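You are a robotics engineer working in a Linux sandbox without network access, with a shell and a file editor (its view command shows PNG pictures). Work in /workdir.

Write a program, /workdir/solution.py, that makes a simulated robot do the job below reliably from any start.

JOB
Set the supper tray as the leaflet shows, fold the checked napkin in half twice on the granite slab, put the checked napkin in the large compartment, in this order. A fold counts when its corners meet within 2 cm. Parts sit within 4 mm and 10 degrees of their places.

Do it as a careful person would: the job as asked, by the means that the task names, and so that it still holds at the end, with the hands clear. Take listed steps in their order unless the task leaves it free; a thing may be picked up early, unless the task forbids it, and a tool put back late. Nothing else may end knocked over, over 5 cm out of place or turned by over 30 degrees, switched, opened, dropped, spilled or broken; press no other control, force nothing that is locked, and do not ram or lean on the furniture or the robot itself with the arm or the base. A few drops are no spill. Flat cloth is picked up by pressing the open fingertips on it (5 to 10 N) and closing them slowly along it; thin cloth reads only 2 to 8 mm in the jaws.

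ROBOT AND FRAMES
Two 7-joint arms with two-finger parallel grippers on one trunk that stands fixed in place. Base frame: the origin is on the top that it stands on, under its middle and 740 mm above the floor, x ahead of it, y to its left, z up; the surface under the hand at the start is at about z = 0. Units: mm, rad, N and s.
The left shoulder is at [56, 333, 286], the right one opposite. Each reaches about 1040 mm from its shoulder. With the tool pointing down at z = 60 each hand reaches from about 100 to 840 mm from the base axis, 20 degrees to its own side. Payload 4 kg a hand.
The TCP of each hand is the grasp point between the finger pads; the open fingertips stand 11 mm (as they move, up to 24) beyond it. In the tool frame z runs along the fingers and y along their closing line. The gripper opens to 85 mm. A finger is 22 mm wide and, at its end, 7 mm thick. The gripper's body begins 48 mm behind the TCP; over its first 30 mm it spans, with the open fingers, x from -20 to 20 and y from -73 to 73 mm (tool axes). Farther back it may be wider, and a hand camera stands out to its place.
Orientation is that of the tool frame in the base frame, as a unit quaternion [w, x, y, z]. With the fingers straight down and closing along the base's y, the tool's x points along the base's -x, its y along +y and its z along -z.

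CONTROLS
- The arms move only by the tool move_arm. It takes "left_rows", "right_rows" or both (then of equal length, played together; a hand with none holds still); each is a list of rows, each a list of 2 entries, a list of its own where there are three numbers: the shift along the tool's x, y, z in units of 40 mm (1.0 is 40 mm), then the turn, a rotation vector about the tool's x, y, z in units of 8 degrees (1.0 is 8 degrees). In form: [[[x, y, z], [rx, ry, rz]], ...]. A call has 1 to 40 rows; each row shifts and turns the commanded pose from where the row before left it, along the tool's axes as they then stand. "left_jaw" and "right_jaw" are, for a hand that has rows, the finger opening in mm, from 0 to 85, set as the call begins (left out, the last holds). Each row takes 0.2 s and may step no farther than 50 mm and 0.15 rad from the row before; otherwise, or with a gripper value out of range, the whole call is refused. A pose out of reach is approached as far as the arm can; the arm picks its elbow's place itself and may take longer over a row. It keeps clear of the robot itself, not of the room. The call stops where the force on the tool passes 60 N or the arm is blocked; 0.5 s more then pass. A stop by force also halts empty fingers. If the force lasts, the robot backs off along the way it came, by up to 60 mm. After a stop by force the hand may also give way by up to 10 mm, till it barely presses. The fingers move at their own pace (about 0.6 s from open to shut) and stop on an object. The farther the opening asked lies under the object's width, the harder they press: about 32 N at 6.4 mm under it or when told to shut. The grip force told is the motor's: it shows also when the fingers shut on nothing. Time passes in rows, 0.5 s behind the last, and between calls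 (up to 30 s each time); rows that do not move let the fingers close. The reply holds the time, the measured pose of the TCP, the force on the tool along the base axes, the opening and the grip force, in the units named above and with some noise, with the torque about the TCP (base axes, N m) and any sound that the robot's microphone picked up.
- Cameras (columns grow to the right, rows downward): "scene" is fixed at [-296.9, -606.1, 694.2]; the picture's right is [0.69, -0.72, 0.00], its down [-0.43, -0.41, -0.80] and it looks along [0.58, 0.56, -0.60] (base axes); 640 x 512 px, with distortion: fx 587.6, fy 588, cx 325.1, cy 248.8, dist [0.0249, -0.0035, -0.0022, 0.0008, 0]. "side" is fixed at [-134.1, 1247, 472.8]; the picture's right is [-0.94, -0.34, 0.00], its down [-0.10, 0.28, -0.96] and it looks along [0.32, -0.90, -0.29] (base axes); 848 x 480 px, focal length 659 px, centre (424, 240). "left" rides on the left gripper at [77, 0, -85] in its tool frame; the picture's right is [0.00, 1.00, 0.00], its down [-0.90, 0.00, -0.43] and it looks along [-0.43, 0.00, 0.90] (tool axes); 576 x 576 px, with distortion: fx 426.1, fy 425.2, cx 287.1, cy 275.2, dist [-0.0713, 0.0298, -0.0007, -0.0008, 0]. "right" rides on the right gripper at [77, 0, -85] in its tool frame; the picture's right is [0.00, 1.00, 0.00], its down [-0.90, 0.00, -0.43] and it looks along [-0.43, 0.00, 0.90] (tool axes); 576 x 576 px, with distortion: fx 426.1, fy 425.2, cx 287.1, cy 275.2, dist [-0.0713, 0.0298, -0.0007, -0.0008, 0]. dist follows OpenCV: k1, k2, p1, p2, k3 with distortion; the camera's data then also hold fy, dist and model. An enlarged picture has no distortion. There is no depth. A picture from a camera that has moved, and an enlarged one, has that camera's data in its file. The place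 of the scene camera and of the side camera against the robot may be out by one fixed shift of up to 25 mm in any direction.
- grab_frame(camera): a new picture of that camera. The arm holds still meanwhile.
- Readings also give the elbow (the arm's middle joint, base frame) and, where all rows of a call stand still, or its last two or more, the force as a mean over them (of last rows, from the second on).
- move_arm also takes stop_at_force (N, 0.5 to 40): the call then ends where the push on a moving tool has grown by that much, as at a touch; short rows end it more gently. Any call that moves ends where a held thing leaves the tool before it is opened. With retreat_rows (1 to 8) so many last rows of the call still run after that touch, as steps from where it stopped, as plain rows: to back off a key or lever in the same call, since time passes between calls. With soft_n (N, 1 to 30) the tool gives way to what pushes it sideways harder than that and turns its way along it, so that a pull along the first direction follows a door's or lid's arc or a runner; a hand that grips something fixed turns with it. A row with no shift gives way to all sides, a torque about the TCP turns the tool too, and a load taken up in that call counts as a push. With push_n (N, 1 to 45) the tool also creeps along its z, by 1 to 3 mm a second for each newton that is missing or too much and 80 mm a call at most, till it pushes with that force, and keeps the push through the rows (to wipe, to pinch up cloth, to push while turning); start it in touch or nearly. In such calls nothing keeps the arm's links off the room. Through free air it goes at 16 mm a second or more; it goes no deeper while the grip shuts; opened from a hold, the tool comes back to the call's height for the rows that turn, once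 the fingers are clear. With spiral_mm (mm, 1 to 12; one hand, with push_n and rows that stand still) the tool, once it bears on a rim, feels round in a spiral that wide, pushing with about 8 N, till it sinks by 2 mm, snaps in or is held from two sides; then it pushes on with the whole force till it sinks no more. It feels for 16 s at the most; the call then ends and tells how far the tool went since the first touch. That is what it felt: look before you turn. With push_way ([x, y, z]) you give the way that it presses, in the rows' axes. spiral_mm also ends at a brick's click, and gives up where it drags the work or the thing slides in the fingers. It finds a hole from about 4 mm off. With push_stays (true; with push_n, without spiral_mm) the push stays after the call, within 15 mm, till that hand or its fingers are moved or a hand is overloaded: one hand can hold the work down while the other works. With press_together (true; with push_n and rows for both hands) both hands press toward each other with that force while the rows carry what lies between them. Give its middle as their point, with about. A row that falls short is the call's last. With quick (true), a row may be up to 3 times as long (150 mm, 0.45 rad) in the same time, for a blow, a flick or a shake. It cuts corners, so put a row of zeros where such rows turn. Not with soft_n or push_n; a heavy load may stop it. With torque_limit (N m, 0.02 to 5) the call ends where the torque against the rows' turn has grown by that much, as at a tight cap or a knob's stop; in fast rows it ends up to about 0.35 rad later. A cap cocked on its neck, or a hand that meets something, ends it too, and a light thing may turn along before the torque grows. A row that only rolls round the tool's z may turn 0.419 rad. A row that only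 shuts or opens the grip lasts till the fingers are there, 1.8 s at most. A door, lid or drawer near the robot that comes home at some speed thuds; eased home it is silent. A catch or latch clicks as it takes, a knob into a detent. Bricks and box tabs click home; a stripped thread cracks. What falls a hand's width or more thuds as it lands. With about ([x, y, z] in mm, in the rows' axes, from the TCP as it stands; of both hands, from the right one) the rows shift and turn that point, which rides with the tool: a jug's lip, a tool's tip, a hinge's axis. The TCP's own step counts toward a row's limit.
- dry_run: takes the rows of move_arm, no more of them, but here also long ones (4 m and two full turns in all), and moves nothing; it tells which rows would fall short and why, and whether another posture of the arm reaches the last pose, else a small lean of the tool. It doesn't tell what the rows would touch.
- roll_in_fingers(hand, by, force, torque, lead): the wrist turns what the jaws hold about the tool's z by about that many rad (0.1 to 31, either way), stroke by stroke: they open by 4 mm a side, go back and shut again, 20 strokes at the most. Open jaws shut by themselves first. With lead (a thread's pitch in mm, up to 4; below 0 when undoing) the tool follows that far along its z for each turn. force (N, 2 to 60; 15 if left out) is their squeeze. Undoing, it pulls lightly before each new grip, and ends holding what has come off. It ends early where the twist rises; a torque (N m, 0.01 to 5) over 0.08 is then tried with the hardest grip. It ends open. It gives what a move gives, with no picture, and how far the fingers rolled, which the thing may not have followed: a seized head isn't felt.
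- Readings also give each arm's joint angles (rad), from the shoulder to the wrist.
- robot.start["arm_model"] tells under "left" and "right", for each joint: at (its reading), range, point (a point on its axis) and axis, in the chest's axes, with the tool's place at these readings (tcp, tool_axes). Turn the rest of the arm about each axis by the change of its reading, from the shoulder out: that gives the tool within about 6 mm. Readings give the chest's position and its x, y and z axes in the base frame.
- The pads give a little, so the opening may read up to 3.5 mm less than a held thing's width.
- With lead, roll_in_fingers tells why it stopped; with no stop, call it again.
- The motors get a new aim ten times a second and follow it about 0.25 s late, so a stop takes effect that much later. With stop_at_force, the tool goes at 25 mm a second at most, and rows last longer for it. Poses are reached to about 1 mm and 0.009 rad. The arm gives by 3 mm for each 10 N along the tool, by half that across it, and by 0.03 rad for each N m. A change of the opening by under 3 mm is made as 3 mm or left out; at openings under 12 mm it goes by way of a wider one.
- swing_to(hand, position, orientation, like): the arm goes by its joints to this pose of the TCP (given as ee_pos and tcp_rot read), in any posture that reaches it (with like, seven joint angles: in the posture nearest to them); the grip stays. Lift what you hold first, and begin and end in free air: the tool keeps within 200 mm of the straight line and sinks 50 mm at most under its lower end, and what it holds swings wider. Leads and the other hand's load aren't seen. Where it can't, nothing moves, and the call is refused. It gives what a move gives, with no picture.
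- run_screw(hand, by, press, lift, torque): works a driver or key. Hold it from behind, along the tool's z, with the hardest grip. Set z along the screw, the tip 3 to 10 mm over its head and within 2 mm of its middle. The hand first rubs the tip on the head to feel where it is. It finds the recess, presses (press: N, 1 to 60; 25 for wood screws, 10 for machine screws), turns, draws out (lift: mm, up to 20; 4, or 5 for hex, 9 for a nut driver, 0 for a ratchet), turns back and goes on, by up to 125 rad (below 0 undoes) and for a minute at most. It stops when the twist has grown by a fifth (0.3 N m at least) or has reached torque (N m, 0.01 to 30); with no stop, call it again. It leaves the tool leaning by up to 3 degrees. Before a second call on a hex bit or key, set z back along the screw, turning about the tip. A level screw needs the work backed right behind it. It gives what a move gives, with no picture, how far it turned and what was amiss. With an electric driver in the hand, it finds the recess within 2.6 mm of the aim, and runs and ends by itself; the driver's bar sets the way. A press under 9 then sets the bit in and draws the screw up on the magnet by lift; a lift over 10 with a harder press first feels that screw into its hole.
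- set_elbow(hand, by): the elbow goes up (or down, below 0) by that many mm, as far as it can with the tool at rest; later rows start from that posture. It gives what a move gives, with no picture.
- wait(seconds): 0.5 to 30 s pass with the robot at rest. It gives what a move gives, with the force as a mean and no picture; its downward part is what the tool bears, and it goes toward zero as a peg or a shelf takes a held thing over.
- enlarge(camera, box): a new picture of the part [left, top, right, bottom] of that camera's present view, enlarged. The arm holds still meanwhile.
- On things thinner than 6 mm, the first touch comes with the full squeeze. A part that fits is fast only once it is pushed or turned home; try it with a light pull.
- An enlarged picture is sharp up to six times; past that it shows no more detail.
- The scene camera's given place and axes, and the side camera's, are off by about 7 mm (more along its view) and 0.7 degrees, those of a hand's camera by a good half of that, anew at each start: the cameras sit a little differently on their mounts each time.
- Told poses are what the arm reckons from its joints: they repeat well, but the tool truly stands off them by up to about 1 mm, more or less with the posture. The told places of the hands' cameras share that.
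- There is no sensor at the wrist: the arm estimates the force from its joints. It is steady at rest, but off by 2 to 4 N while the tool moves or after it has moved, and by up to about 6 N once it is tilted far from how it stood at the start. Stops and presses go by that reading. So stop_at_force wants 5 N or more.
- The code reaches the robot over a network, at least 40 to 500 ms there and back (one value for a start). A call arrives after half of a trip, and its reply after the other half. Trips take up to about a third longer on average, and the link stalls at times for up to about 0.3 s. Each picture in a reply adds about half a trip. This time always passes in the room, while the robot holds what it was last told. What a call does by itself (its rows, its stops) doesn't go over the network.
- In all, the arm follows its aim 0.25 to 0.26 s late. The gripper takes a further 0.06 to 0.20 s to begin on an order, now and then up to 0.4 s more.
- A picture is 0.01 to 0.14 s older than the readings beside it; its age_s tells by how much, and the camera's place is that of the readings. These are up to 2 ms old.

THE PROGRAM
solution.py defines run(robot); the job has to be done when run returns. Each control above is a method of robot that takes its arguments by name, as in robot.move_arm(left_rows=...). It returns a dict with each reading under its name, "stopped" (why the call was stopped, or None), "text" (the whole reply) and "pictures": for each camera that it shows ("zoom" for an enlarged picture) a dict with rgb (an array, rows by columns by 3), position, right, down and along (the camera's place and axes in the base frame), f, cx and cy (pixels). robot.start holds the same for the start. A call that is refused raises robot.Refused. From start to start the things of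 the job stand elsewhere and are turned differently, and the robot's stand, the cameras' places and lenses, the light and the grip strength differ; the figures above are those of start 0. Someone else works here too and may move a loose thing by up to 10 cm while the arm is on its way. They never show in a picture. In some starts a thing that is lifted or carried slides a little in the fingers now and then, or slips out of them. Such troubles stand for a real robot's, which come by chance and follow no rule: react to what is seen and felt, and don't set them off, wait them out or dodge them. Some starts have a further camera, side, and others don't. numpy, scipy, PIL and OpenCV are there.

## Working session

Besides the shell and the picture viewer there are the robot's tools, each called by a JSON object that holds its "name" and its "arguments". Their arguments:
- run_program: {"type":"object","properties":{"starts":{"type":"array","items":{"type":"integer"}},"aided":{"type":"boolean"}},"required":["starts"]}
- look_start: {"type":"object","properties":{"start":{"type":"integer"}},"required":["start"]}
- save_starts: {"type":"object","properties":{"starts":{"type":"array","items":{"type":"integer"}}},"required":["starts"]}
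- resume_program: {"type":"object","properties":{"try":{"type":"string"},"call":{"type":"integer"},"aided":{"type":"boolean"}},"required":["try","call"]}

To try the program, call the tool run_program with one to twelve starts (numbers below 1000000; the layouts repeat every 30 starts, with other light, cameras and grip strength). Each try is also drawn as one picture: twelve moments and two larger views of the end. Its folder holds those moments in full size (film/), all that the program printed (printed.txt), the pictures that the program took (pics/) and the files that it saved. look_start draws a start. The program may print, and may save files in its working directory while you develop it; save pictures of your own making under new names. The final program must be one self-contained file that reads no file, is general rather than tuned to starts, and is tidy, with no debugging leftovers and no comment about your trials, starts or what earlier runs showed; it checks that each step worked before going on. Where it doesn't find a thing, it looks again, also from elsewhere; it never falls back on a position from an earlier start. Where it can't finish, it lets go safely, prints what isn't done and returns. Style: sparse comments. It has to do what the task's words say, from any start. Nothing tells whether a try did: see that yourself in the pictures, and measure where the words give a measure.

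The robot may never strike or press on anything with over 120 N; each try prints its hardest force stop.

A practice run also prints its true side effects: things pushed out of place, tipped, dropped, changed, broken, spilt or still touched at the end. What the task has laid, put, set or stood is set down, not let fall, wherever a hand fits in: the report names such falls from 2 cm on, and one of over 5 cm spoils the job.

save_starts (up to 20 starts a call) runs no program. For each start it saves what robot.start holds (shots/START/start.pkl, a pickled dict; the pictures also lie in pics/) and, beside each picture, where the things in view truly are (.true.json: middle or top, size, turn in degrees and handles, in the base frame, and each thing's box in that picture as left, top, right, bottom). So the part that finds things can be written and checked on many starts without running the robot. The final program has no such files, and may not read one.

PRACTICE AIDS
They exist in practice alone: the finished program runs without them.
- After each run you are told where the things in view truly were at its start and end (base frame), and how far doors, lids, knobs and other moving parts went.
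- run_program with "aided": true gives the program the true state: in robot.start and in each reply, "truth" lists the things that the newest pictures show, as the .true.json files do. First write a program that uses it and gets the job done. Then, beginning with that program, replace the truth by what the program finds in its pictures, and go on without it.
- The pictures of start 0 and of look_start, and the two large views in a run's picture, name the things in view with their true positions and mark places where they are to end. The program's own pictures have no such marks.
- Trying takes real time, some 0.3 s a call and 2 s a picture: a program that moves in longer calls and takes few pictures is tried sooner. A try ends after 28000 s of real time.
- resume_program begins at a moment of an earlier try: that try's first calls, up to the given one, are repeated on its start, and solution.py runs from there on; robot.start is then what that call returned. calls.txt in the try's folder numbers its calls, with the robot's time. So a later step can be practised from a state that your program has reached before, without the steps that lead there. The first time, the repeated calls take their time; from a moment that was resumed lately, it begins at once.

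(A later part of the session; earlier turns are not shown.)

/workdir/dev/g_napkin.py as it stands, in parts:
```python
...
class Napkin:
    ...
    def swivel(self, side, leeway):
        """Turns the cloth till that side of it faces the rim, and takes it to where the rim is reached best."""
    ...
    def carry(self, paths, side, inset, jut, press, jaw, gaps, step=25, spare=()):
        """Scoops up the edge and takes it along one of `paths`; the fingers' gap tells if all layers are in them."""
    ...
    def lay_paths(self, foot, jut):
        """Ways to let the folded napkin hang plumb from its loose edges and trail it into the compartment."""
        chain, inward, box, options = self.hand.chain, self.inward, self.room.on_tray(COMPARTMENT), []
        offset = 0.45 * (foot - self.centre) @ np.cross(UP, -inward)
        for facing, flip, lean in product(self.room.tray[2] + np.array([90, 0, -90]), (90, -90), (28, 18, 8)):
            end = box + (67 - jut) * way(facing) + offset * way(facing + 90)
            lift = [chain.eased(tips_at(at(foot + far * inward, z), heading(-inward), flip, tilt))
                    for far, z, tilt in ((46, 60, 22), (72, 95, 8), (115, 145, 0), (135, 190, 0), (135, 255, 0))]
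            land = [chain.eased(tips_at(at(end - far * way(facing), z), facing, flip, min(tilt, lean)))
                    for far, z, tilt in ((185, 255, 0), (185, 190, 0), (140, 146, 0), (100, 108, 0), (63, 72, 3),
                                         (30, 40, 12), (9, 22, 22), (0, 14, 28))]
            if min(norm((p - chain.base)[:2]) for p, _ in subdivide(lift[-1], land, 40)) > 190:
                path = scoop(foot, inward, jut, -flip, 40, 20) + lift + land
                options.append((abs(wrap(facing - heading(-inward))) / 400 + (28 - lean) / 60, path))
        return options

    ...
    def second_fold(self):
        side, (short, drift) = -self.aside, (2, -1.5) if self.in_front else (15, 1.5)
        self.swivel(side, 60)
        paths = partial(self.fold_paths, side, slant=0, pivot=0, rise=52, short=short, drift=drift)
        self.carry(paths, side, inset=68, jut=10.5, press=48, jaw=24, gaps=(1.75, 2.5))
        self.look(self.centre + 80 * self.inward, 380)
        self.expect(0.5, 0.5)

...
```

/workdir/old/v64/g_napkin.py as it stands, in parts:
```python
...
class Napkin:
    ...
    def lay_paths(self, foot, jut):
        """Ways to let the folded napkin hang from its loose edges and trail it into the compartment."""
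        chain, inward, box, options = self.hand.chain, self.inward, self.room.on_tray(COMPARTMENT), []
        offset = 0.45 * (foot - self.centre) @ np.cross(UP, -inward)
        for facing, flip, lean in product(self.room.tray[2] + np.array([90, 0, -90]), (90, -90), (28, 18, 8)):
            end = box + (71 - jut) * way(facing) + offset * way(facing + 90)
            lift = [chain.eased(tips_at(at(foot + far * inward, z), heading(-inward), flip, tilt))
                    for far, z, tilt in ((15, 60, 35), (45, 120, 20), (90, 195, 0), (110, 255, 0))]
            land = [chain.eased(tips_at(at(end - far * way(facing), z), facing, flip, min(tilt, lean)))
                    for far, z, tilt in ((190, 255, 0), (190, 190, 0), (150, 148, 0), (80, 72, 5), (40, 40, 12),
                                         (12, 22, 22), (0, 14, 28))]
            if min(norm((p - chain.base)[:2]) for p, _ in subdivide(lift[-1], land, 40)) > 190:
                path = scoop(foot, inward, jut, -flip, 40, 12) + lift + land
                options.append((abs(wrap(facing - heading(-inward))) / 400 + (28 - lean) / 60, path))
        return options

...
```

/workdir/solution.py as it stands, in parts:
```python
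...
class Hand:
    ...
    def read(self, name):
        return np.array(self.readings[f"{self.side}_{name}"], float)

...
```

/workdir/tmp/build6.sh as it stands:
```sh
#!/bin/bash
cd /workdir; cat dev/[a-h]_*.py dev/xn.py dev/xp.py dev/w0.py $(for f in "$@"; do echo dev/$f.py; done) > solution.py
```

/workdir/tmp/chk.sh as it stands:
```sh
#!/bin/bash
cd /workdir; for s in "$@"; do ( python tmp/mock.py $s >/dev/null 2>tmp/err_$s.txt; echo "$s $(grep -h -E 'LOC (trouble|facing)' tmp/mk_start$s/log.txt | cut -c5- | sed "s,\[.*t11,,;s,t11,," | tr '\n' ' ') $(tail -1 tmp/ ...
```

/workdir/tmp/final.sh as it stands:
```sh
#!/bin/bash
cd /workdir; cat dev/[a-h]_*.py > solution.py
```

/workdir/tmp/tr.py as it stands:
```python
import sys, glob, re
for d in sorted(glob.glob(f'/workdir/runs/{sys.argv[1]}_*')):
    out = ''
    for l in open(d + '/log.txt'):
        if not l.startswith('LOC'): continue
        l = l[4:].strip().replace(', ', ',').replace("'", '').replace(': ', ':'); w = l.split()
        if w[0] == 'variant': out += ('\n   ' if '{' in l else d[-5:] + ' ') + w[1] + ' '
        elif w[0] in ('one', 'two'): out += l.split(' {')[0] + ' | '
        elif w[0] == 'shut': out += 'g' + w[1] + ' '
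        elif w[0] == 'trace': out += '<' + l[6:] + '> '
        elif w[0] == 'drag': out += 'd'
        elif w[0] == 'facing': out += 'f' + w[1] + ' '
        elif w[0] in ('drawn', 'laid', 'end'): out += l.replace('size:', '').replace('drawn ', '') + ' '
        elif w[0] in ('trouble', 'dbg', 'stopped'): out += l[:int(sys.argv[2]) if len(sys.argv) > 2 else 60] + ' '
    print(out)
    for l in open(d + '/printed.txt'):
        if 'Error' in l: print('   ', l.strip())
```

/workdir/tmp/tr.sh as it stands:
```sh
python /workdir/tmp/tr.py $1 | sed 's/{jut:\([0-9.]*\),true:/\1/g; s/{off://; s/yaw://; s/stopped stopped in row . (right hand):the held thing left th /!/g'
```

{"name": "run_program", "arguments": {"starts": [18723,18751,18784,18816,18845,18879,18912,18952,18986,19004,19036,19078], "aided": true}}

```text
start 18723: the program ran to its end; ended at 233 s after 94 calls; force stops 0; side effects: none; picture: runs/073_start18723/film.png
truly, at the start (base frame, mm): soup cup middle [98.0, -72.0, 34.0], turned -141.0 degrees; soup cup cover middle [260.0, -11.0, 17.0], turned -125.0 degrees; salt pot middle [429.0, 120.0, 27.0], turned 133.0 degrees; pepper pot middle [475.0, 150.0, 27.0], turned -144.0 degrees; relish dish middle [401.0, -43.0, 16.0], turned -117.0 degrees; beech soup spoon middle [228.0, 78.0, 7.0], turned -80.0 degrees; checked napkin middle [371.0, -594.0, 8.0], its own corners [[209.0, -422.0, 9.0], [202.0, -746.0, 9.0], [525.0, -759.0, 9.0], [532.0, -436.0, 9.0]], 100% lying open; granite slab top [371.0, -593.0, 8.0], turned -91.0 degrees; large compartment top [301.0, -192.0, 6.0], turned -91.0 degrees; leaflet middle [646.0, -178.0, 133.0], turned -91.0 degrees; supper tray middle [357.0, -223.0, 9.0], turned -91.0 degrees
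truly, at the end (base frame, mm): soup cup middle [98.0, -72.0, 34.0], turned -141.0 degrees; soup cup cover middle [260.0, -11.0, 17.0], turned -125.0 degrees; salt pot middle [429.0, 120.0, 27.0], turned 133.0 degrees; pepper pot middle [475.0, 150.0, 27.0], turned -144.0 degrees; relish dish middle [401.0, -43.0, 16.0], turned -117.0 degrees; beech soup spoon middle [228.0, 78.0, 7.0], turned -80.0 degrees; checked napkin middle [303.0, -198.0, 11.0], its own corners [[224.0, -282.0, 7.0], [232.0, -276.0, 9.0], [230.0, -274.0, 9.0], [231.0, -272.0, 7.0]], 27% lying open; granite slab top [371.0, -593.0, 8.0], turned -91.0 degrees; large compartment top [301.0, -192.0, 6.0], turned -91.0 degrees; supper tray middle [357.0, -223.0, 9.0], turned -91.0 degrees; leaflet middle [646.0, -178.0, 133.0], turned -91.0 degrees

start 18751: the program ran to its end; ended at 201 s after 85 calls; force stops 0; side effects: none; picture: runs/073_start18751/film.png
truly, at the start (base frame, mm): soup cup middle [119.0, -215.0, 34.0], turned -61.0 degrees; soup cup cover middle [304.0, -238.0, 17.0], turned -103.0 degrees; salt pot middle [503.0, -54.0, 27.0], turned 155.0 degrees; pepper pot middle [505.0, -152.0, 27.0], turned -71.0 degrees; relish dish middle [434.0, -202.0, 16.0], turned -82.0 degrees; beech soup spoon middle [233.0, -122.0, 7.0], turned -121.0 degrees; checked napkin middle [371.0, -806.0, 8.0], its own corners [[209.0, -634.0, 9.0], [202.0, -958.0, 9.0], [525.0, -972.0, 9.0], [532.0, -648.0, 9.0]], 100% lying open; granite slab top [371.0, -806.0, 8.0], turned -91.0 degrees; large compartment top [301.0, -404.0, 6.0], turned -91.0 degrees; supper tray middle [357.0, -435.0, 9.0], turned -91.0 degrees; empanada middle [422.0, 59.0, 23.0], turned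 -88.0 degrees; empanada middle [340.0, 60.0, 23.0], turned -97.0 degrees; walnut board middle [340.0, 60.0, 6.0], turned -91.0 degrees; empanada middle [258.0, 61.0, 23.0], turned -86.0 degrees; leaflet middle [646.0, -390.0, 133.0], turned -91.0 degrees; white pizza box inner wall middle [352.0, 198.0, 2.0], turned to 0.0 degrees (shut 90.0, open 0.0)
truly, at the end (base frame, mm): soup cup middle [119.0, -215.0, 34.0], turned -61.0 degrees; soup cup cover middle [304.0, -238.0, 17.0], turned -103.0 degrees; salt pot middle [503.0, -54.0, 27.0], turned 155.0 degrees; pepper pot middle [505.0, -152.0, 27.0], turned -71.0 degrees; relish dish middle [434.0, -202.0, 16.0], turned -82.0 degrees; beech soup spoon middle [233.0, -122.0, 7.0], turned -121.0 degrees; checked napkin middle [309.0, -410.0, 10.0], its own corners [[229.0, -492.0, 7.0], [233.0, -487.0, 9.0], [233.0, -485.0, 10.0], [237.0, -482.0, 7.0]], 27% lying open; granite slab top [371.0, -806.0, 8.0], turned -91.0 degrees; large compartment top [301.0, -404.0, 6.0], turned -91.0 degrees; supper tray middle [357.0, -435.0, 9.0], turned -91.0 degrees; leaflet middle [646.0, -390.0, 133.0], turned -91.0 degrees
truly, parts that move: white pizza box inner wall turns from 90 (shut) to 0 (open) degrees: 0 at the start, 0 to 0 on the way, 0 at the end

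start 18784: the program ran to its end; ended at 222 s after 87 calls; force stops 0; side effects: none; picture: runs/073_start18784/film.png
truly, at the start (base frame, mm): soup cup middle [143.0, 6.0, 34.0], turned -72.0 degrees; soup cup cover middle [373.0, -22.0, 17.0], turned -105.0 degrees; salt pot middle [442.0, 121.0, 27.0], turned -176.0 degrees; pepper pot middle [480.0, 65.0, 27.0], turned 71.0 degrees; relish dish middle [505.0, 169.0, 16.0], turned 58.0 degrees; beech soup spoon middle [283.0, 100.0, 7.0], turned -77.0 degrees; checked napkin middle [371.0, -594.0, 8.0], its own corners [[209.0, -422.0, 9.0], [202.0, -746.0, 9.0], [525.0, -759.0, 9.0], [532.0, -436.0, 9.0]], 100% lying open; granite slab top [371.0, -593.0, 8.0], turned -91.0 degrees; large compartment top [301.0, -192.0, 6.0], turned -91.0 degrees; leaflet middle [646.0, -178.0, 133.0], turned -91.0 degrees; supper tray middle [357.0, -223.0, 9.0], turned -91.0 degrees
truly, at the end (base frame, mm): soup cup middle [143.0, 6.0, 34.0], turned -72.0 degrees; soup cup cover middle [373.0, -22.0, 17.0], turned -105.0 degrees; salt pot middle [442.0, 121.0, 27.0], turned -176.0 degrees; pepper pot middle [480.0, 65.0, 27.0], turned 71.0 degrees; relish dish middle [505.0, 169.0, 16.0], turned 58.0 degrees; beech soup spoon middle [283.0, 100.0, 7.0], turned -77.0 degrees; checked napkin middle [298.0, -192.0, 9.0], its own corners [[224.0, -279.0, 7.0], [230.0, -278.0, 8.0], [226.0, -267.0, 9.0], [240.0, -275.0, 7.0]], 27% lying open; granite slab top [371.0, -593.0, 8.0], turned -91.0 degrees; large compartment top [301.0, -192.0, 6.0], turned -91.0 degrees; supper tray middle [357.0, -223.0, 9.0], turned -91.0 degrees; leaflet middle [646.0, -178.0, 133.0], turned -91.0 degrees
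truly, parts that move: white pizza box back wall turns from 90 (shut) to 0 (open) degrees: -0 at the start, -0 to -0 on the way, -0 at the end; white pizza box left back ear turns from 90 (shut) to 0 (open) degrees: 0 at the start, 0 to 0 on the way, 0 at the end; white pizza box lid turns from 90 (shut) to 0 (open) degrees: 0 at the start, 0 to 0 on the way, 0 at the end; white pizza box left lid wing turns from 90 (shut) to 0 (open) degrees: 0 at the start, 0 to 0 on the way, 0 at the end; white pizza box right back ear turns from 90 (shut) to 0 (open) degrees: 0 at the start, 0 to 0 on the way, 0 at the end

start 18816: the program ran to its end; ended at 200 s after 85 calls; force stops 0; side effects: none; picture: runs/073_start18816/film.png
truly, at the start (base frame, mm): soup cup middle [106.0, -219.0, 34.0], turned -32.0 degrees; soup cup cover middle [248.0, -190.0, 17.0], turned -114.0 degrees; salt pot middle [501.0, -48.0, 27.0], turned 130.0 degrees; pepper pot middle [455.0, -117.0, 27.0], turned -36.0 degrees; relish dish middle [396.0, -270.0, 16.0], turned -95.0 degrees; beech soup spoon middle [216.0, -116.0, 7.0], turned -87.0 degrees; checked napkin middle [371.0, -806.0, 8.0], its own corners [[209.0, -634.0, 9.0], [202.0, -958.0, 9.0], [525.0, -972.0, 9.0], [532.0, -648.0, 9.0]], 100% lying open; granite slab top [371.0, -806.0, 8.0], turned -91.0 degrees; large compartment top [301.0, -404.0, 6.0], turned -91.0 degrees; empanada middle [340.0, 60.0, 23.0], turned -97.0 degrees; empanada middle [422.0, 59.0, 23.0], turned -88.0 degrees; walnut board middle [340.0, 60.0, 6.0], turned -91.0 degrees; supper tray middle [357.0, -435.0, 9.0], turned -91.0 degrees; empanada middle [258.0, 61.0, 23.0], turned -86.0 degrees; leaflet middle [646.0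, -390.0, 133.0], turned -91.0 degrees; white pizza box inner wall middle [352.0, 198.0, 2.0], turned to 0.0 degrees (shut 90.0, open 0.0)
truly, at the end (base frame, mm): soup cup middle [106.0, -219.0, 34.0], turned -32.0 degrees; soup cup cover middle [248.0, -190.0, 17.0], turned -114.0 degrees; salt pot middle [501.0, -48.0, 27.0], turned 130.0 degrees; pepper pot middle [455.0, -117.0, 27.0], turned -36.0 degrees; relish dish middle [396.0, -270.0, 16.0], turned -95.0 degrees; beech soup spoon middle [216.0, -116.0, 7.0], turned -87.0 degrees; checked napkin middle [305.0, -411.0, 10.0], its own corners [[225.0, -494.0, 7.0], [227.0, -488.0, 8.0], [225.0, -482.0, 9.0], [237.0, -484.0, 7.0]], 28% lying open; granite slab top [371.0, -806.0, 8.0], turned -91.0 degrees; large compartment top [301.0, -404.0, 6.0], turned -91.0 degrees; supper tray middle [357.0, -435.0, 9.0], turned -91.0 degrees; leaflet middle [646.0, -390.0, 133.0], turned -91.0 degrees
truly, parts that move: white pizza box inner wall turns from 90 (shut) to 0 (open) degrees: 0 at the start, 0 to 0 on the way, 0 at the end

start 18845: the program ran to its end; ended at 202 s after 87 calls; force stops 0; side effects: none; picture: runs/073_start18845/film.png
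truly, at the start (base frame, mm): soup cup middle [110.0, -59.0, 34.0], turned 23.0 degrees; soup cup cover middle [252.0, 16.0, 17.0], turned -70.0 degrees; salt pot middle [445.0, 111.0, 27.0], turned 111.0 degrees; pepper pot middle [484.0, 57.0, 27.0], turned -123.0 degrees; relish dish middle [511.0, 169.0, 16.0], turned 139.0 degrees; beech soup spoon middle [249.0, 84.0, 7.0], turned -122.0 degrees; checked napkin middle [371.0, -594.0, 8.0], its own corners [[209.0, -422.0, 9.0], [202.0, -746.0, 9.0], [525.0, -759.0, 9.0], [532.0, -436.0, 9.0]], 100% lying open; granite slab top [371.0, -593.0, 8.0], turned -91.0 degrees; large compartment top [301.0, -192.0, 6.0], turned -91.0 degrees; supper tray middle [357.0, -223.0, 9.0], turned -91.0 degrees; leaflet middle [646.0, -178.0, 133.0], turned -91.0 degrees; empanada middle [422.0, 271.0, 23.0], turned -88.0 degrees; empanada middle [340.0, 272.0, 23.0], turned -97.0 degrees; walnut board middle [340.0, 272.0, 6.0], turned -91.0 degrees; empanada middle [258.0, 273.0, 23.0], turned -86.0 degrees
truly, at the end (base frame, mm): soup cup middle [110.0, -59.0, 34.0], turned 23.0 degrees; soup cup cover middle [252.0, 16.0, 17.0], turned -70.0 degrees; salt pot middle [445.0, 111.0, 27.0], turned 111.0 degrees; pepper pot middle [484.0, 57.0, 27.0], turned -123.0 degrees; relish dish middle [511.0, 169.0, 16.0], turned 139.0 degrees; beech soup spoon middle [249.0, 84.0, 7.0], turned -122.0 degrees; checked napkin middle [305.0, -186.0, 10.0], its own corners [[227.0, -266.0, 7.0], [233.0, -260.0, 8.0], [224.0, -257.0, 8.0], [237.0, -265.0, 7.0]], 27% lying open; granite slab top [371.0, -593.0, 8.0], turned -91.0 degrees; large compartment top [301.0, -192.0, 6.0], turned -91.0 degrees; supper tray middle [357.0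, -223.0, 9.0], turned -91.0 degrees; leaflet middle [646.0, -178.0, 133.0], turned -91.0 degrees; white pizza box left back ear middle [241.0, 707.0, 2.0], turned to 0.0 degrees (shut 90.0, open 0.0)
truly, parts that move: white pizza box left back ear turns from 90 (shut) to 0 (open) degrees: 0 at the start, 0 to 0 on the way, 0 at the end

start 18879: the program ran to its end; ended at 193 s after 85 calls; force stops 0; side effects: none; picture: runs/073_start18879/film.png
truly, at the start (base frame, mm): soup cup middle [107.0, -208.0, 34.0], turned 19.0 degrees; soup cup cover middle [346.0, -248.0, 17.0], turned -91.0 degrees; salt pot middle [568.0, -109.0, 27.0], turned 78.0 degrees; pepper pot middle [482.0, -127.0, 27.0], turned -70.0 degrees; relish dish middle [422.0, -176.0, 16.0], turned -74.0 degrees; beech soup spoon middle [200.0, -110.0, 7.0], turned 21.0 degrees; checked napkin middle [371.0, -806.0, 8.0], its own corners [[209.0, -634.0, 9.0], [202.0, -958.0, 9.0], [525.0, -972.0, 9.0], [532.0, -648.0, 9.0]], 100% lying open; granite slab top [371.0, -806.0, 8.0], turned -91.0 degrees; large compartment top [301.0, -404.0, 6.0], turned -91.0 degrees; leaflet middle [650.0, -391.0, 133.0], turned -91.0 degrees; empanada middle [422.0, 59.0, 23.0], turned -88.0 degrees; supper tray middle [357.0, -435.0, 9.0], turned -91.0 degrees; empanada middle [340.0, 60.0, 23.0], turned -97.0 degrees; walnut board middle [340.0, 60.0, 6.0], turned -91.0 degrees; empanada middle [258.0, 61.0, 23.0], turned -86.0 degrees; white pizza box inner wall middle [352.0, 198.0, 2.0], turned to 0.0 degrees (shut 90.0, open 0.0)
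truly, at the end (base frame, mm): soup cup middle [107.0, -208.0, 34.0], turned 19.0 degrees; soup cup cover middle [346.0, -248.0, 17.0], turned -91.0 degrees; salt pot middle [568.0, -109.0, 27.0], turned 78.0 degrees; pepper pot middle [482.0, -127.0, 27.0], turned -70.0 degrees; relish dish middle [422.0, -176.0, 16.0], turned -74.0 degrees; beech soup spoon middle [200.0, -110.0, 7.0], turned 21.0 degrees; checked napkin middle [306.0, -410.0, 10.0], its own corners [[224.0, -493.0, 7.0], [231.0, -486.0, 8.0], [230.0, -483.0, 9.0], [231.0, -481.0, 7.0]], 28% lying open; granite slab top [371.0, -806.0, 8.0], turned -91.0 degrees; large compartment top [301.0, -404.0, 6.0], turned -91.0 degrees; supper tray middle [357.0, -435.0, 9.0], turned -91.0 degrees; leaflet middle [650.0, -391.0, 133.0], turned -91.0 degrees
truly, parts that move: white pizza box inner wall turns from 90 (shut) to 0 (open) degrees: 0 at the start, 0 to 0 on the way, 0 at the end; white pizza box lid turns from 90 (shut) to 0 (open) degrees: 0 at the start, 0 to 0 on the way, 0 at the end; white pizza box right lid wing turns from 90 (shut) to 0 (open) degrees: 0 at the start, 0 to 0 on the way, 0 at the end; white pizza box back wall turns from 90 (shut) to 0 (open) degrees: -0 at the start, -0 to -0 on the way, -0 at the end; white pizza box right back ear turns from 90 (shut) to 0 (open) degrees: 0 at the start, 0 to 0 on the way, 0 at the end

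start 18912: the program ran to its end; ended at 228 s after 87 calls; force stops 0; side effects: none; picture: runs/073_start18912/film.png
truly, at the start (base frame, mm): soup cup middle [121.0, -45.0, 34.0], turned -26.0 degrees; soup cup cover middle [259.0, -2.0, 17.0], turned -118.0 degrees; salt pot middle [594.0, 133.0, 27.0], turned -79.0 degrees; pepper pot middle [515.0, 101.0, 27.0], turned 33.0 degrees; relish dish middle [453.0, -16.0, 16.0], turned -111.0 degrees; beech soup spoon middle [292.0, 63.0, 7.0], turned -116.0 degrees; checked napkin middle [371.0, -594.0, 8.0], its own corners [[209.0, -422.0, 9.0], [202.0, -746.0, 9.0], [525.0, -759.0, 9.0], [532.0, -436.0, 9.0]], 100% lying open; granite slab top [371.0, -593.0, 8.0], turned -91.0 degrees; large compartment top [301.0, -192.0, 6.0], turned -91.0 degrees; leaflet middle [646.0, -178.0, 133.0], turned -91.0 degrees; supper tray middle [357.0, -223.0, 9.0], turned -91.0 degrees
truly, at the end (base frame, mm): soup cup middle [121.0, -45.0, 34.0], turned -26.0 degrees; soup cup cover middle [259.0, -2.0, 17.0], turned -118.0 degrees; salt pot middle [594.0, 133.0, 27.0], turned -79.0 degrees; pepper pot middle [515.0, 101.0, 27.0], turned 33.0 degrees; relish dish middle [453.0, -16.0, 16.0], turned -111.0 degrees; beech soup spoon middle [292.0, 63.0, 7.0], turned -116.0 degrees; checked napkin middle [302.0, -198.0, 10.0], its own corners [[226.0, -284.0, 8.0], [232.0, -281.0, 9.0], [228.0, -274.0, 9.0], [234.0, -273.0, 7.0]], 28% lying open; granite slab top [371.0, -593.0, 8.0], turned -91.0 degrees; large compartment top [301.0, -192.0, 6.0], turned -91.0 degrees; supper tray middle [357.0, -223.0, 9.0], turned -91.0 degrees; leaflet middle [646.0, -178.0, 133.0], turned -91.0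 degrees
truly, parts that move: white pizza box back wall turns from 90 (shut) to 0 (open) degrees: -0 at the start, -0 to -0 on the way, -0 at the end; white pizza box left back ear turns from 90 (shut) to 0 (open) degrees: 0 at the start, 0 to 0 on the way, 0 at the end; white pizza box lid turns from 90 (shut) to 0 (open) degrees: 0 at the start, 0 to 0 on the way, 0 at the end; white pizza box left lid wing turns from 90 (shut) to 0 (open) degrees: 0 at the start, 0 to 0 on the way, 0 at the end; white pizza box left side turns from 90 (shut) to 0 (open) degrees: 0 at the start, 0 to 0 on the way, 0 at the end

start 18952: the program ran to its end; ended at 215 s after 96 calls; force stops 0; side effects: none; picture: runs/073_start18952/film.png
truly, at the start (base frame, mm): soup cup middle [120.0, -70.0, 34.0], turned -105.0 degrees; soup cup cover middle [257.0, 24.0, 17.0], turned -81.0 degrees; salt pot middle [445.0, 122.0, 27.0], turned -149.0 degrees; pepper pot middle [578.0, 142.0, 27.0], turned -150.0 degrees; relish dish middle [476.0, 1.0, 16.0], turned -73.0 degrees; beech soup spoon middle [237.0, 124.0, 7.0], turned -114.0 degrees; checked napkin middle [371.0, -594.0, 8.0], its own corners [[209.0, -422.0, 9.0], [202.0, -746.0, 9.0], [525.0, -759.0, 9.0], [532.0, -436.0, 9.0]], 100% lying open; granite slab top [371.0, -593.0, 8.0], turned -91.0 degrees; large compartment top [301.0, -192.0, 6.0], turned -91.0 degrees; supper tray middle [357.0, -223.0, 9.0], turned -91.0 degrees; leaflet middle [646.0, -178.0, 133.0], turned -91.0 degrees; empanada middle [422.0, 271.0, 23.0], turned -88.0 degrees; empanada middle [340.0, 272.0, 23.0], turned -97.0 degrees; walnut board middle [340.0, 272.0, 6.0], turned -91.0 degrees; empanada middle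 [258.0, 273.0, 23.0], turned -86.0 degrees
truly, at the end (base frame, mm): soup cup middle [120.0, -70.0, 34.0], turned -105.0 degrees; soup cup cover middle [257.0, 24.0, 17.0], turned -81.0 degrees; salt pot middle [445.0, 122.0, 27.0], turned -149.0 degrees; pepper pot middle [578.0, 142.0, 27.0], turned -150.0 degrees; relish dish middle [476.0, 1.0, 16.0], turned -73.0 degrees; beech soup spoon middle [237.0, 124.0, 7.0], turned -114.0 degrees; checked napkin middle [305.0, -196.0, 11.0], its own corners [[226.0, -278.0, 7.0], [235.0, -272.0, 9.0], [232.0, -273.0, 9.0], [234.0, -271.0, 7.0]], 28% lying open; granite slab top [371.0, -593.0, 8.0], turned -91.0 degrees; large compartment top [301.0, -192.0, 6.0], turned -91.0 degrees; supper tray middle [357.0, -223.0, 9.0], turned -91.0 degrees; leaflet middle [646.0, -178.0, 133.0], turned -91.0 degrees
truly, parts that move: white pizza box left back ear turns from 90 (shut) to 0 (open) degrees: 0 at the start, 0 to 0 on the way, 0 at the end

start 18986: the program ran to its end; ended at 221 s after 87 calls; force stops 0; side effects: none; picture: runs/073_start18986/film.png
truly, at the start (base frame, mm): soup cup middle [155.0, -86.0, 34.0], turned -70.0 degrees; soup cup cover middle [416.0, -2.0, 17.0], turned -118.0 degrees; salt pot middle [424.0, 116.0, 27.0], turned -150.0 degrees; pepper pot middle [484.0, 66.0, 27.0], turned -64.0 degrees; relish dish middle [564.0, 147.0, 16.0], turned -78.0 degrees; beech soup spoon middle [161.0, 123.0, 7.0], turned 74.0 degrees; checked napkin middle [371.0, -594.0, 8.0], its own corners [[209.0, -422.0, 9.0], [202.0, -746.0, 9.0], [525.0, -759.0, 9.0], [532.0, -436.0, 9.0]], 100% lying open; granite slab top [371.0, -593.0, 8.0], turned -91.0 degrees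; large compartment top [301.0, -192.0, 6.0], turned -91.0 degrees; leaflet middle [646.0, -178.0, 133.0], turned -91.0 degrees; supper tray middle [357.0, -223.0, 9.0], turned -91.0 degrees; empanada middle [422.0, 271.0, 23.0], turned -88.0 degrees
truly, at the end (base frame, mm): soup cup middle [155.0, -86.0, 34.0], turned -70.0 degrees; soup cup cover middle [416.0, -2.0, 17.0], turned -118.0 degrees; salt pot middle [424.0, 116.0, 27.0], turned -150.0 degrees; pepper pot middle [484.0, 66.0, 27.0], turned -64.0 degrees; relish dish middle [564.0, 147.0, 16.0], turned -78.0 degrees; beech soup spoon middle [161.0, 123.0, 7.0], turned 74.0 degrees; checked napkin middle [302.0, -197.0, 11.0], its own corners [[227.0, -282.0, 7.0], [231.0, -274.0, 9.0], [228.0, -275.0, 9.0], [236.0, -274.0, 7.0]], 27% lying open; granite slab top [371.0, -593.0, 8.0], turned -91.0 degrees; large compartment top [301.0, -192.0, 6.0], turned -91.0 degrees; supper tray middle [357.0, -223.0, 9.0], turned -91.0 degrees; leaflet middle [646.0, -178.0, 133.0], turned -91.0 degrees

start 19004: the program ran to its end; ended at 218 s after 85 calls; force stops 0; side effects: none; picture: runs/073_start19004/film.png
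truly, at the start (base frame, mm): soup cup middle [97.0, -179.0, 34.0], turned -37.0 degrees; soup cup cover middle [307.0, -244.0, 17.0], turned -122.0 degrees; salt pot middle [528.0, -63.0, 27.0], turned 163.0 degrees; pepper pot middle [450.0, -117.0, 27.0], turned -31.0 degrees; relish dish middle [458.0, -218.0, 16.0], turned -88.0 degrees; beech soup spoon middle [292.0, -150.0, 7.0], turned -113.0 degrees; checked napkin middle [371.0, -806.0, 8.0], its own corners [[209.0, -634.0, 9.0], [202.0, -958.0, 9.0], [525.0, -972.0, 9.0], [532.0, -648.0, 9.0]], 100% lying open; granite slab top [371.0, -806.0, 8.0], turned -91.0 degrees; large compartment top [301.0, -404.0, 6.0], turned -91.0 degrees; empanada middle [422.0, 59.0, 23.0], turned -88.0 degrees; empanada middle [340.0, 60.0, 23.0], turned -97.0 degrees; walnut board middle [340.0, 60.0, 6.0], turned -91.0 degrees; empanada middle [258.0, 61.0, 23.0], turned -86.0 degrees; leaflet middle [646.0, -390.0, 133.0], turned -91.0 degrees; supper tray middle [357.0, -435.0, 9.0], turned -91.0 degrees; white pizza box inner wall middle [352.0, 198.0, 2.0], turned to 0.0 degrees (shut 90.0, open 0.0)
truly, at the end (base frame, mm): soup cup middle [97.0, -179.0, 34.0], turned -37.0 degrees; soup cup cover middle [307.0, -244.0, 17.0], turned -122.0 degrees; salt pot middle [528.0, -63.0, 27.0], turned 163.0 degrees; pepper pot middle [450.0, -117.0, 27.0], turned -31.0 degrees; relish dish middle [458.0, -218.0, 16.0], turned -88.0 degrees; beech soup spoon middle [292.0, -150.0, 7.0], turned -113.0 degrees; checked napkin middle [303.0, -408.0, 11.0], its own corners [[223.0, -486.0, 7.0], [229.0, -480.0, 8.0], [223.0, -480.0, 8.0], [234.0, -483.0, 7.0]], 27% lying open; granite slab top [371.0, -806.0, 8.0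], turned -91.0 degrees; large compartment top [301.0, -404.0, 6.0], turned -91.0 degrees; supper tray middle [357.0, -435.0, 9.0], turned -91.0 degrees; leaflet middle [646.0, -390.0, 133.0], turned -91.0 degrees
truly, parts that move: white pizza box inner wall turns from 90 (shut) to 0 (open) degrees: 0 at the start, 0 to 0 on the way, 0 at the end; white pizza box lid turns from 90 (shut) to 0 (open) degrees: 0 at the start, 0 to 0 on the way, 0 at the end; white pizza box right lid wing turns from 90 (shut) to 0 (open) degrees: 0 at the start, 0 to 0 on the way, 0 at the end; white pizza box back wall turns from 90 (shut) to 0 (open) degrees: -0 at the start, -0 to -0 on the way, -0 at the end; white pizza box right back ear turns from 90 (shut) to 0 (open) degrees: 0 at the start, 0 to 0 on the way, 0 at the end

start 19036: the program ran to its end; ended at 209 s after 92 calls; force stops 0; side effects: none; picture: runs/073_start19036/film.png
truly, at the start (base frame, mm): soup cup middle [97.0, -202.0, 34.0], turned 72.0 degrees; soup cup cover middle [323.0, -232.0, 17.0], turned -104.0 degrees; salt pot middle [460.0, -61.0, 27.0], turned 78.0 degrees; pepper pot middle [474.0, -133.0, 27.0], turned -166.0 degrees; relish dish middle [448.0, -217.0, 16.0], turned -80.0 degrees; beech soup spoon middle [227.0, -91.0, 7.0], turned -148.0 degrees; checked napkin middle [371.0, -806.0, 8.0], its own corners [[209.0, -634.0, 9.0], [202.0, -958.0, 9.0], [525.0, -972.0, 9.0], [532.0, -648.0, 9.0]], 100% lying open; granite slab top [371.0, -806.0, 8.0], turned -91.0 degrees; large compartment top [301.0, -404.0, 6.0], turned -91.0 degrees; empanada middle [422.0, 59.0, 23.0], turned -88.0 degrees; supper tray middle [357.0, -435.0, 9.0], turned -91.0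 degrees; leaflet middle [646.0, -390.0, 133.0], turned -91.0 degrees; empanada middle [340.0, 60.0, 23.0], turned -97.0 degrees; walnut board middle [340.0, 60.0, 6.0], turned -91.0 degrees; empanada middle [258.0, 61.0, 23.0], turned -86.0 degrees; white pizza box right front ear middle [468.0, 249.0, 2.0], turned to -0.0 degrees (shut 90.0, open 0.0)
truly, at the end (base frame, mm): soup cup middle [97.0, -202.0, 34.0], turned 72.0 degrees; soup cup cover middle [323.0, -232.0, 17.0], turned -104.0 degrees; salt pot middle [460.0, -61.0, 27.0], turned 78.0 degrees; pepper pot middle [474.0, -133.0, 27.0], turned -166.0 degrees; relish dish middle [448.0, -217.0, 16.0], turned -80.0 degrees; beech soup spoon middle [227.0, -91.0, 7.0], turned -148.0 degrees; checked napkin middle [306.0, -406.0, 11.0], its own corners [[231.0, -490.0, 7.0], [234.0, -483.0, 9.0], [232.0, -483.0, 10.0], [238.0, -484.0, 7.0]], 27% lying open; granite slab top [371.0, -806.0, 8.0], turned -91.0 degrees; large compartment top [301.0, -404.0, 6.0], turned -91.0 degrees; supper tray middle [357.0, -435.0, 9.0], turned -91.0 degrees; leaflet middle [646.0, -390.0, 133.0], turned -91.0 degrees
truly, parts that move: white pizza box right front ear turns from 90 (shut) to 0 (open) degrees: -0 at the start, -0 to -0 on the way, -0 at the end; white pizza box lid flap turns from 90 (shut) to 0 (open) degrees: 0 at the start, 0 to 0 on the way, 0 at the end; white pizza box left lid wing turns from 90 (shut) to 0 (open) degrees: 0 at the start, 0 to 0 on the way, 0 at the end; white pizza box lid turns from 90 (shut) to 0 (open) degrees: 0 at the start, 0 to 0 on the way, 0 at the end; white pizza box left back ear turns from 90 (shut) to 0 (open) degrees: 0 at the start, 0 to 0 on the way, 0 at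 the end

start 19078: the program ran to its end; ended at 188 s after 85 calls; force stops 0; side effects: none; picture: runs/073_start19078/film.png
truly, at the start (base frame, mm): soup cup middle [113.0, -175.0, 34.0], turned 51.0 degrees; soup cup cover middle [316.0, -242.0, 17.0], turned -103.0 degrees; salt pot middle [465.0, -84.0, 27.0], turned 67.0 degrees; pepper pot middle [591.0, -55.0, 27.0], turned -56.0 degrees; relish dish middle [516.0, -141.0, 16.0], turned -36.0 degrees; beech soup spoon middle [335.0, -143.0, 7.0], turned -98.0 degrees; checked napkin middle [371.0, -806.0, 8.0], its own corners [[209.0, -634.0, 9.0], [202.0, -958.0, 9.0], [525.0, -972.0, 9.0], [532.0, -648.0, 9.0]], 100% lying open; granite slab top [371.0, -806.0, 8.0], turned -91.0 degrees; large compartment top [301.0, -404.0, 6.0], turned -91.0 degrees; leaflet middle [646.0, -390.0, 133.0], turned -91.0 degrees; supper tray middle [357.0, -435.0, 9.0], turned -91.0 degrees; empanada middle [422.0, 59.0, 23.0], turned -88.0 degrees; empanada middle [340.0, 60.0, 23.0], turned -97.0 degrees; walnut board middle [340.0, 60.0, 6.0], turned -91.0 degrees; empanada middle [258.0, 61.0, 23.0], turned -86.0 degrees; white pizza box inner wall middle [352.0, 198.0, 2.0], turned to 0.0 degrees (shut 90.0, open 0.0)
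truly, at the end (base frame, mm): soup cup middle [113.0, -175.0, 34.0], turned 51.0 degrees; soup cup cover middle [316.0, -242.0, 17.0], turned -103.0 degrees; salt pot middle [465.0, -84.0, 27.0], turned 67.0 degrees; pepper pot middle [591.0, -55.0, 27.0], turned -56.0 degrees; relish dish middle [516.0, -141.0, 16.0], turned -36.0 degrees; beech soup spoon middle [335.0, -143.0, 7.0], turned -98.0 degrees; checked napkin middle [303.0, -411.0, 10.0], its own corners [[225.0, -495.0, 7.0], [229.0, -488.0, 9.0], [227.0, -485.0, 9.0], [233.0, -486.0, 7.0]], 27% lying open; granite slab top [371.0, -806.0, 8.0], turned -91.0 degrees; large compartment top [301.0, -404.0, 6.0], turned -91.0 degrees; supper tray middle [357.0, -435.0, 9.0], turned -91.0 degrees; leaflet middle [646.0, -390.0, 133.0], turned -91.0 degrees
truly, parts that move: white pizza box inner wall turns from 90 (shut) to 0 (open) degrees: 0 at the start, 0 to 0 on the way, 0 at the end
```

```bash
cd /workdir; bash tmp/tr.sh 073; cd tmp; python tagm.py 073 8 200 zoom,end
```

```text
18723 3/0 g1.5 one [-3,4] [4,3] t25 | g2.0 two [1,3] [7,-8] [2,-2] sp 13 t50 | f-91 g2.8 end [2,-2] [-6,-8] [1,2] sp 12 t46 [2,-8],ext:90,[159,160]} 
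18751 1/1 g1.6 one [0,6] [6,4] t26 | g1.9 two [-1,0] [3,-9] [-2,-3] sp 10 t35 | f-90 g2.8 end [0,-2] [-4,-7] [4,3] sp 13 t33 [7,-7],ext:92,[161,159]} 
18784 4/2 g1.6 one [-4,-1] [16,-4] t28 | g1.9 two [11,3] [9,-3] [8,13] sp 16 t40 | f-90 g2.9 end [4,-11] [-2,-12] [14,-8] sp 16 t35 [-4,-1],ext:90,[160,163]} 
18816 6/0 g1.7 one [-3,2] [11,0] t27 | g2.1 two [3,1] [7,-5] [6,6] sp 11 t35 | f-91 g3.1 end [2,-6] [0,-12] [12,-2] sp 16 t30 [4,-7],ext:91,[161,160]} 
18845 5/1 g1.4 one [-9,-1] [9,-3] t27 | g2.2 two [2,7] [5,-4] [7,6] sp 11 t39 | f-91 g3.2 end [9,-3] [3,-9] [13,-8] sp 15 t37 [4,5],ext:89,FLAP:1,[160,157]} trouble a corner of the napkin has flipped back 
18879 9/2 g1.5 one [-2,5] [6,2] t26 | g2.0 two [1,2] [6,-9] [1,-2] sp 12 t37 | f-91 g3.2 end [1,-3] [-6,-10] [1,2] sp 14 t36 [4,-6],ext:90,[162,161]} 
18912 12/0 g1.6 one [-4,2] [8,1] t27 | g1.9 two [7,3] [7,-6] [3,3] sp 10 t39 | f-91 g3.2 end [4,-7] [-2,-10] [6,1] sp 14 t34 [0,-6],ext:93,[162,158]} 
18952 22/1 g1.5 one [-5,4] [5,2] t25 | g2.1 two [-1,4] [5,-9] [2,-3] sp 14 t39 | f-90 g3.2 end [3,1] [-6,-5] [2,2] sp 11 t32 [5,-5],ext:91,[161,160]} 
18986 26/2 g1.6 one [-4,4] [7,1] t26 | g2.0 two [-2,4] [5,-4] [3,4] sp 11 t38 | f-90 g2.8 end [3,1] [-1,-7] [8,1] sp 12 t31 [1,-6],ext:92,[161,160]} 
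19004 14/0 g1.7 one [-7,2] [8,-2] t27 | g2.0 two [1,7] [5,-4] [6,6] sp 12 t39 | f-91 g3.1 end [6,0] [0,-6] [11,-3] sp 11 t35 [2,-4],ext:87,[161,159]} 
19036 16/1 g1.6 one [-2,6] [5,3] t26 | g1.9 two [-1,1] [4,-8] [1,-1] sp 10 t49 | f-91 g2.9 end [2,0] [-1,-7] [6,-1] sp 9 t40 [5,-4],ext:88,FLAP:1,[157,159]} trouble a corner of the napkin has flipped back 
19078 28/2 g1.5 one [-3,4] [8,1] t27 | g1.9 two [1,1] [6,-7] [3,1] sp 9 t37 | f-91 g2.7 end [2,-3] [-2,-10] [6,-1] sp 12 t36 [3,-8],ext:92,[160,159]} 
```

View /workdir/tmp/m1.png

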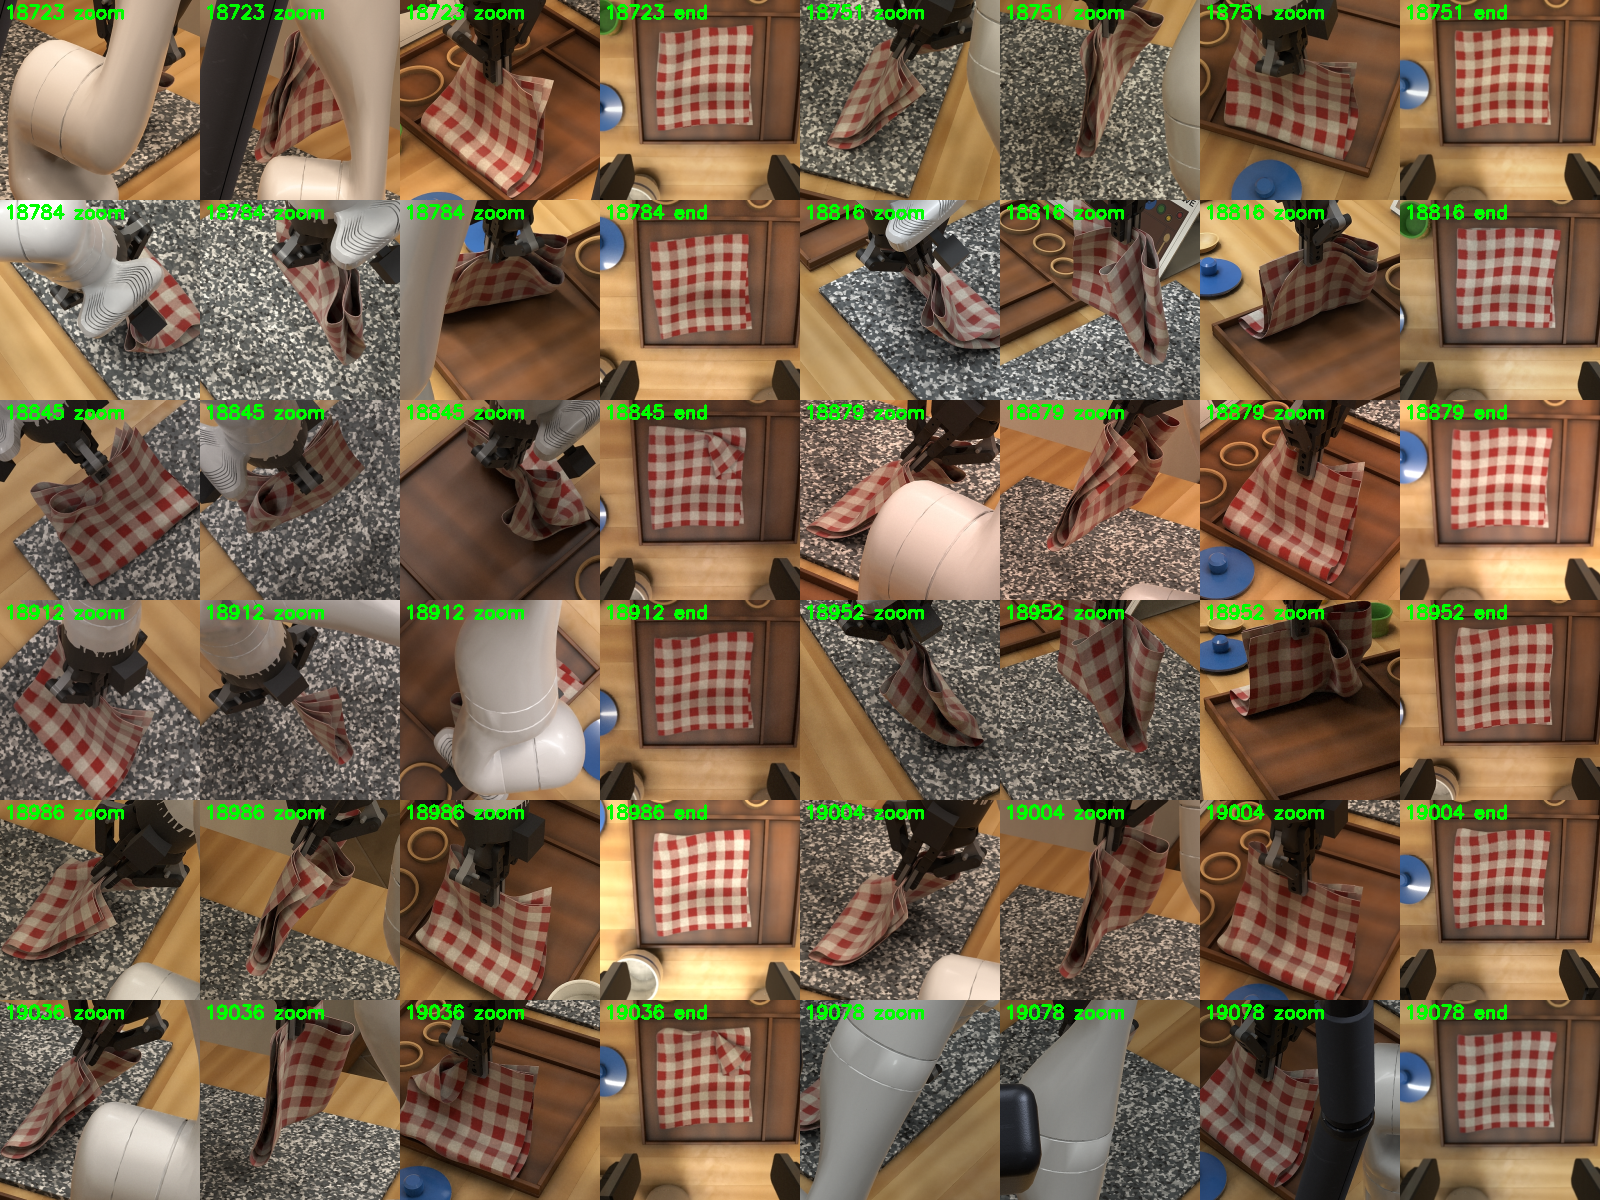

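```bash
cd /workdir; python - <<'E'
p='dev/g_napkin.py'; s=open(p).read()
def rep(a,b):
    global s
    assert s.count(a)==1,a
    s=s.replace(a,b)
rep('''"""Ways to let the folded napkin hang plumb from its loose edges and trail it into the compartment."""''',
'''"""Ways to let the folded napkin hang from its loose edges and trail it into the compartment.
        The wrist leans ahead throughout, so that the free corners don't flop back onto its top."""''')
rep("((46, 60, 22), (72, 95, 8), (115, 145, 0), (135, 190, 0), (135, 255, 0))]","((44, 60, 34), (69, 97, 25), (110, 148, 16), (130, 192, 12), (130, 255, 12))]")
rep('''((185, 255, 0), (185, 190, 0), (140, 146, 0), (100, 108, 0), (63, 72, 3),
                                         (30, 40, 12), (9, 22, 22), (0, 14, 28))]''','''((185, 255, 12), (185, 190, 12), (140, 146, 10), (100, 108, 8), (63, 72, 8),
                                         (30, 40, 13), (9, 22, 22), (0, 14, 28))]''')
rep('''        side, (short, drift) = -self.aside, (2, -1.5) if self.in_front else (15, 1.5)
        self.swivel(side, 60)
        paths = partial(self.fold_paths, side, slant=0, pivot=0, rise=52, short=short, drift=drift)
        self.carry(paths, side, inset=68, jut''','''        side, (inset, rise, short, drift) = -self.aside, (76, 44, 5, -2) if self.in_front else (68, 52, 15, 1.5)
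        self.swivel(side, 60)
        paths = partial(self.fold_paths, side, slant=0, pivot=0, rise=rise, short=short, drift=drift)
        self.carry(paths, side, inset=inset, jut''')
open(p,'w').write(s)
E
bash tmp/build6.sh w1; bash tmp/chk.sh 0 1 2 3 7 13 20 23; bash tmp/final.sh; python -m py_compile solution.py; mkdir -p old/v74; cp dev/[a-h]_*.py old/v74/; awk 'length>120' solution.py | wc -l; python -c "
print([100740+30*i+l for i,l in enumerate([4,11,9,8,12,25,14,19,27,17,16,7])])"
```

```text
0 facing -91  
1 facing -91 trouble a corner of the napkin has flipped back  
2 facing -91  
3 facing -90 trouble a corner of the napkin has flipped back  
7 facing -91  
13 facing -91  
20 facing -91 trouble a corner of the napkin has flipped back  
23 facing -90  
0
[100744, 100781, 100809, 100838, 100872, 100915, 100934, 100969, 101007, 101027, 101056, 101077]
```

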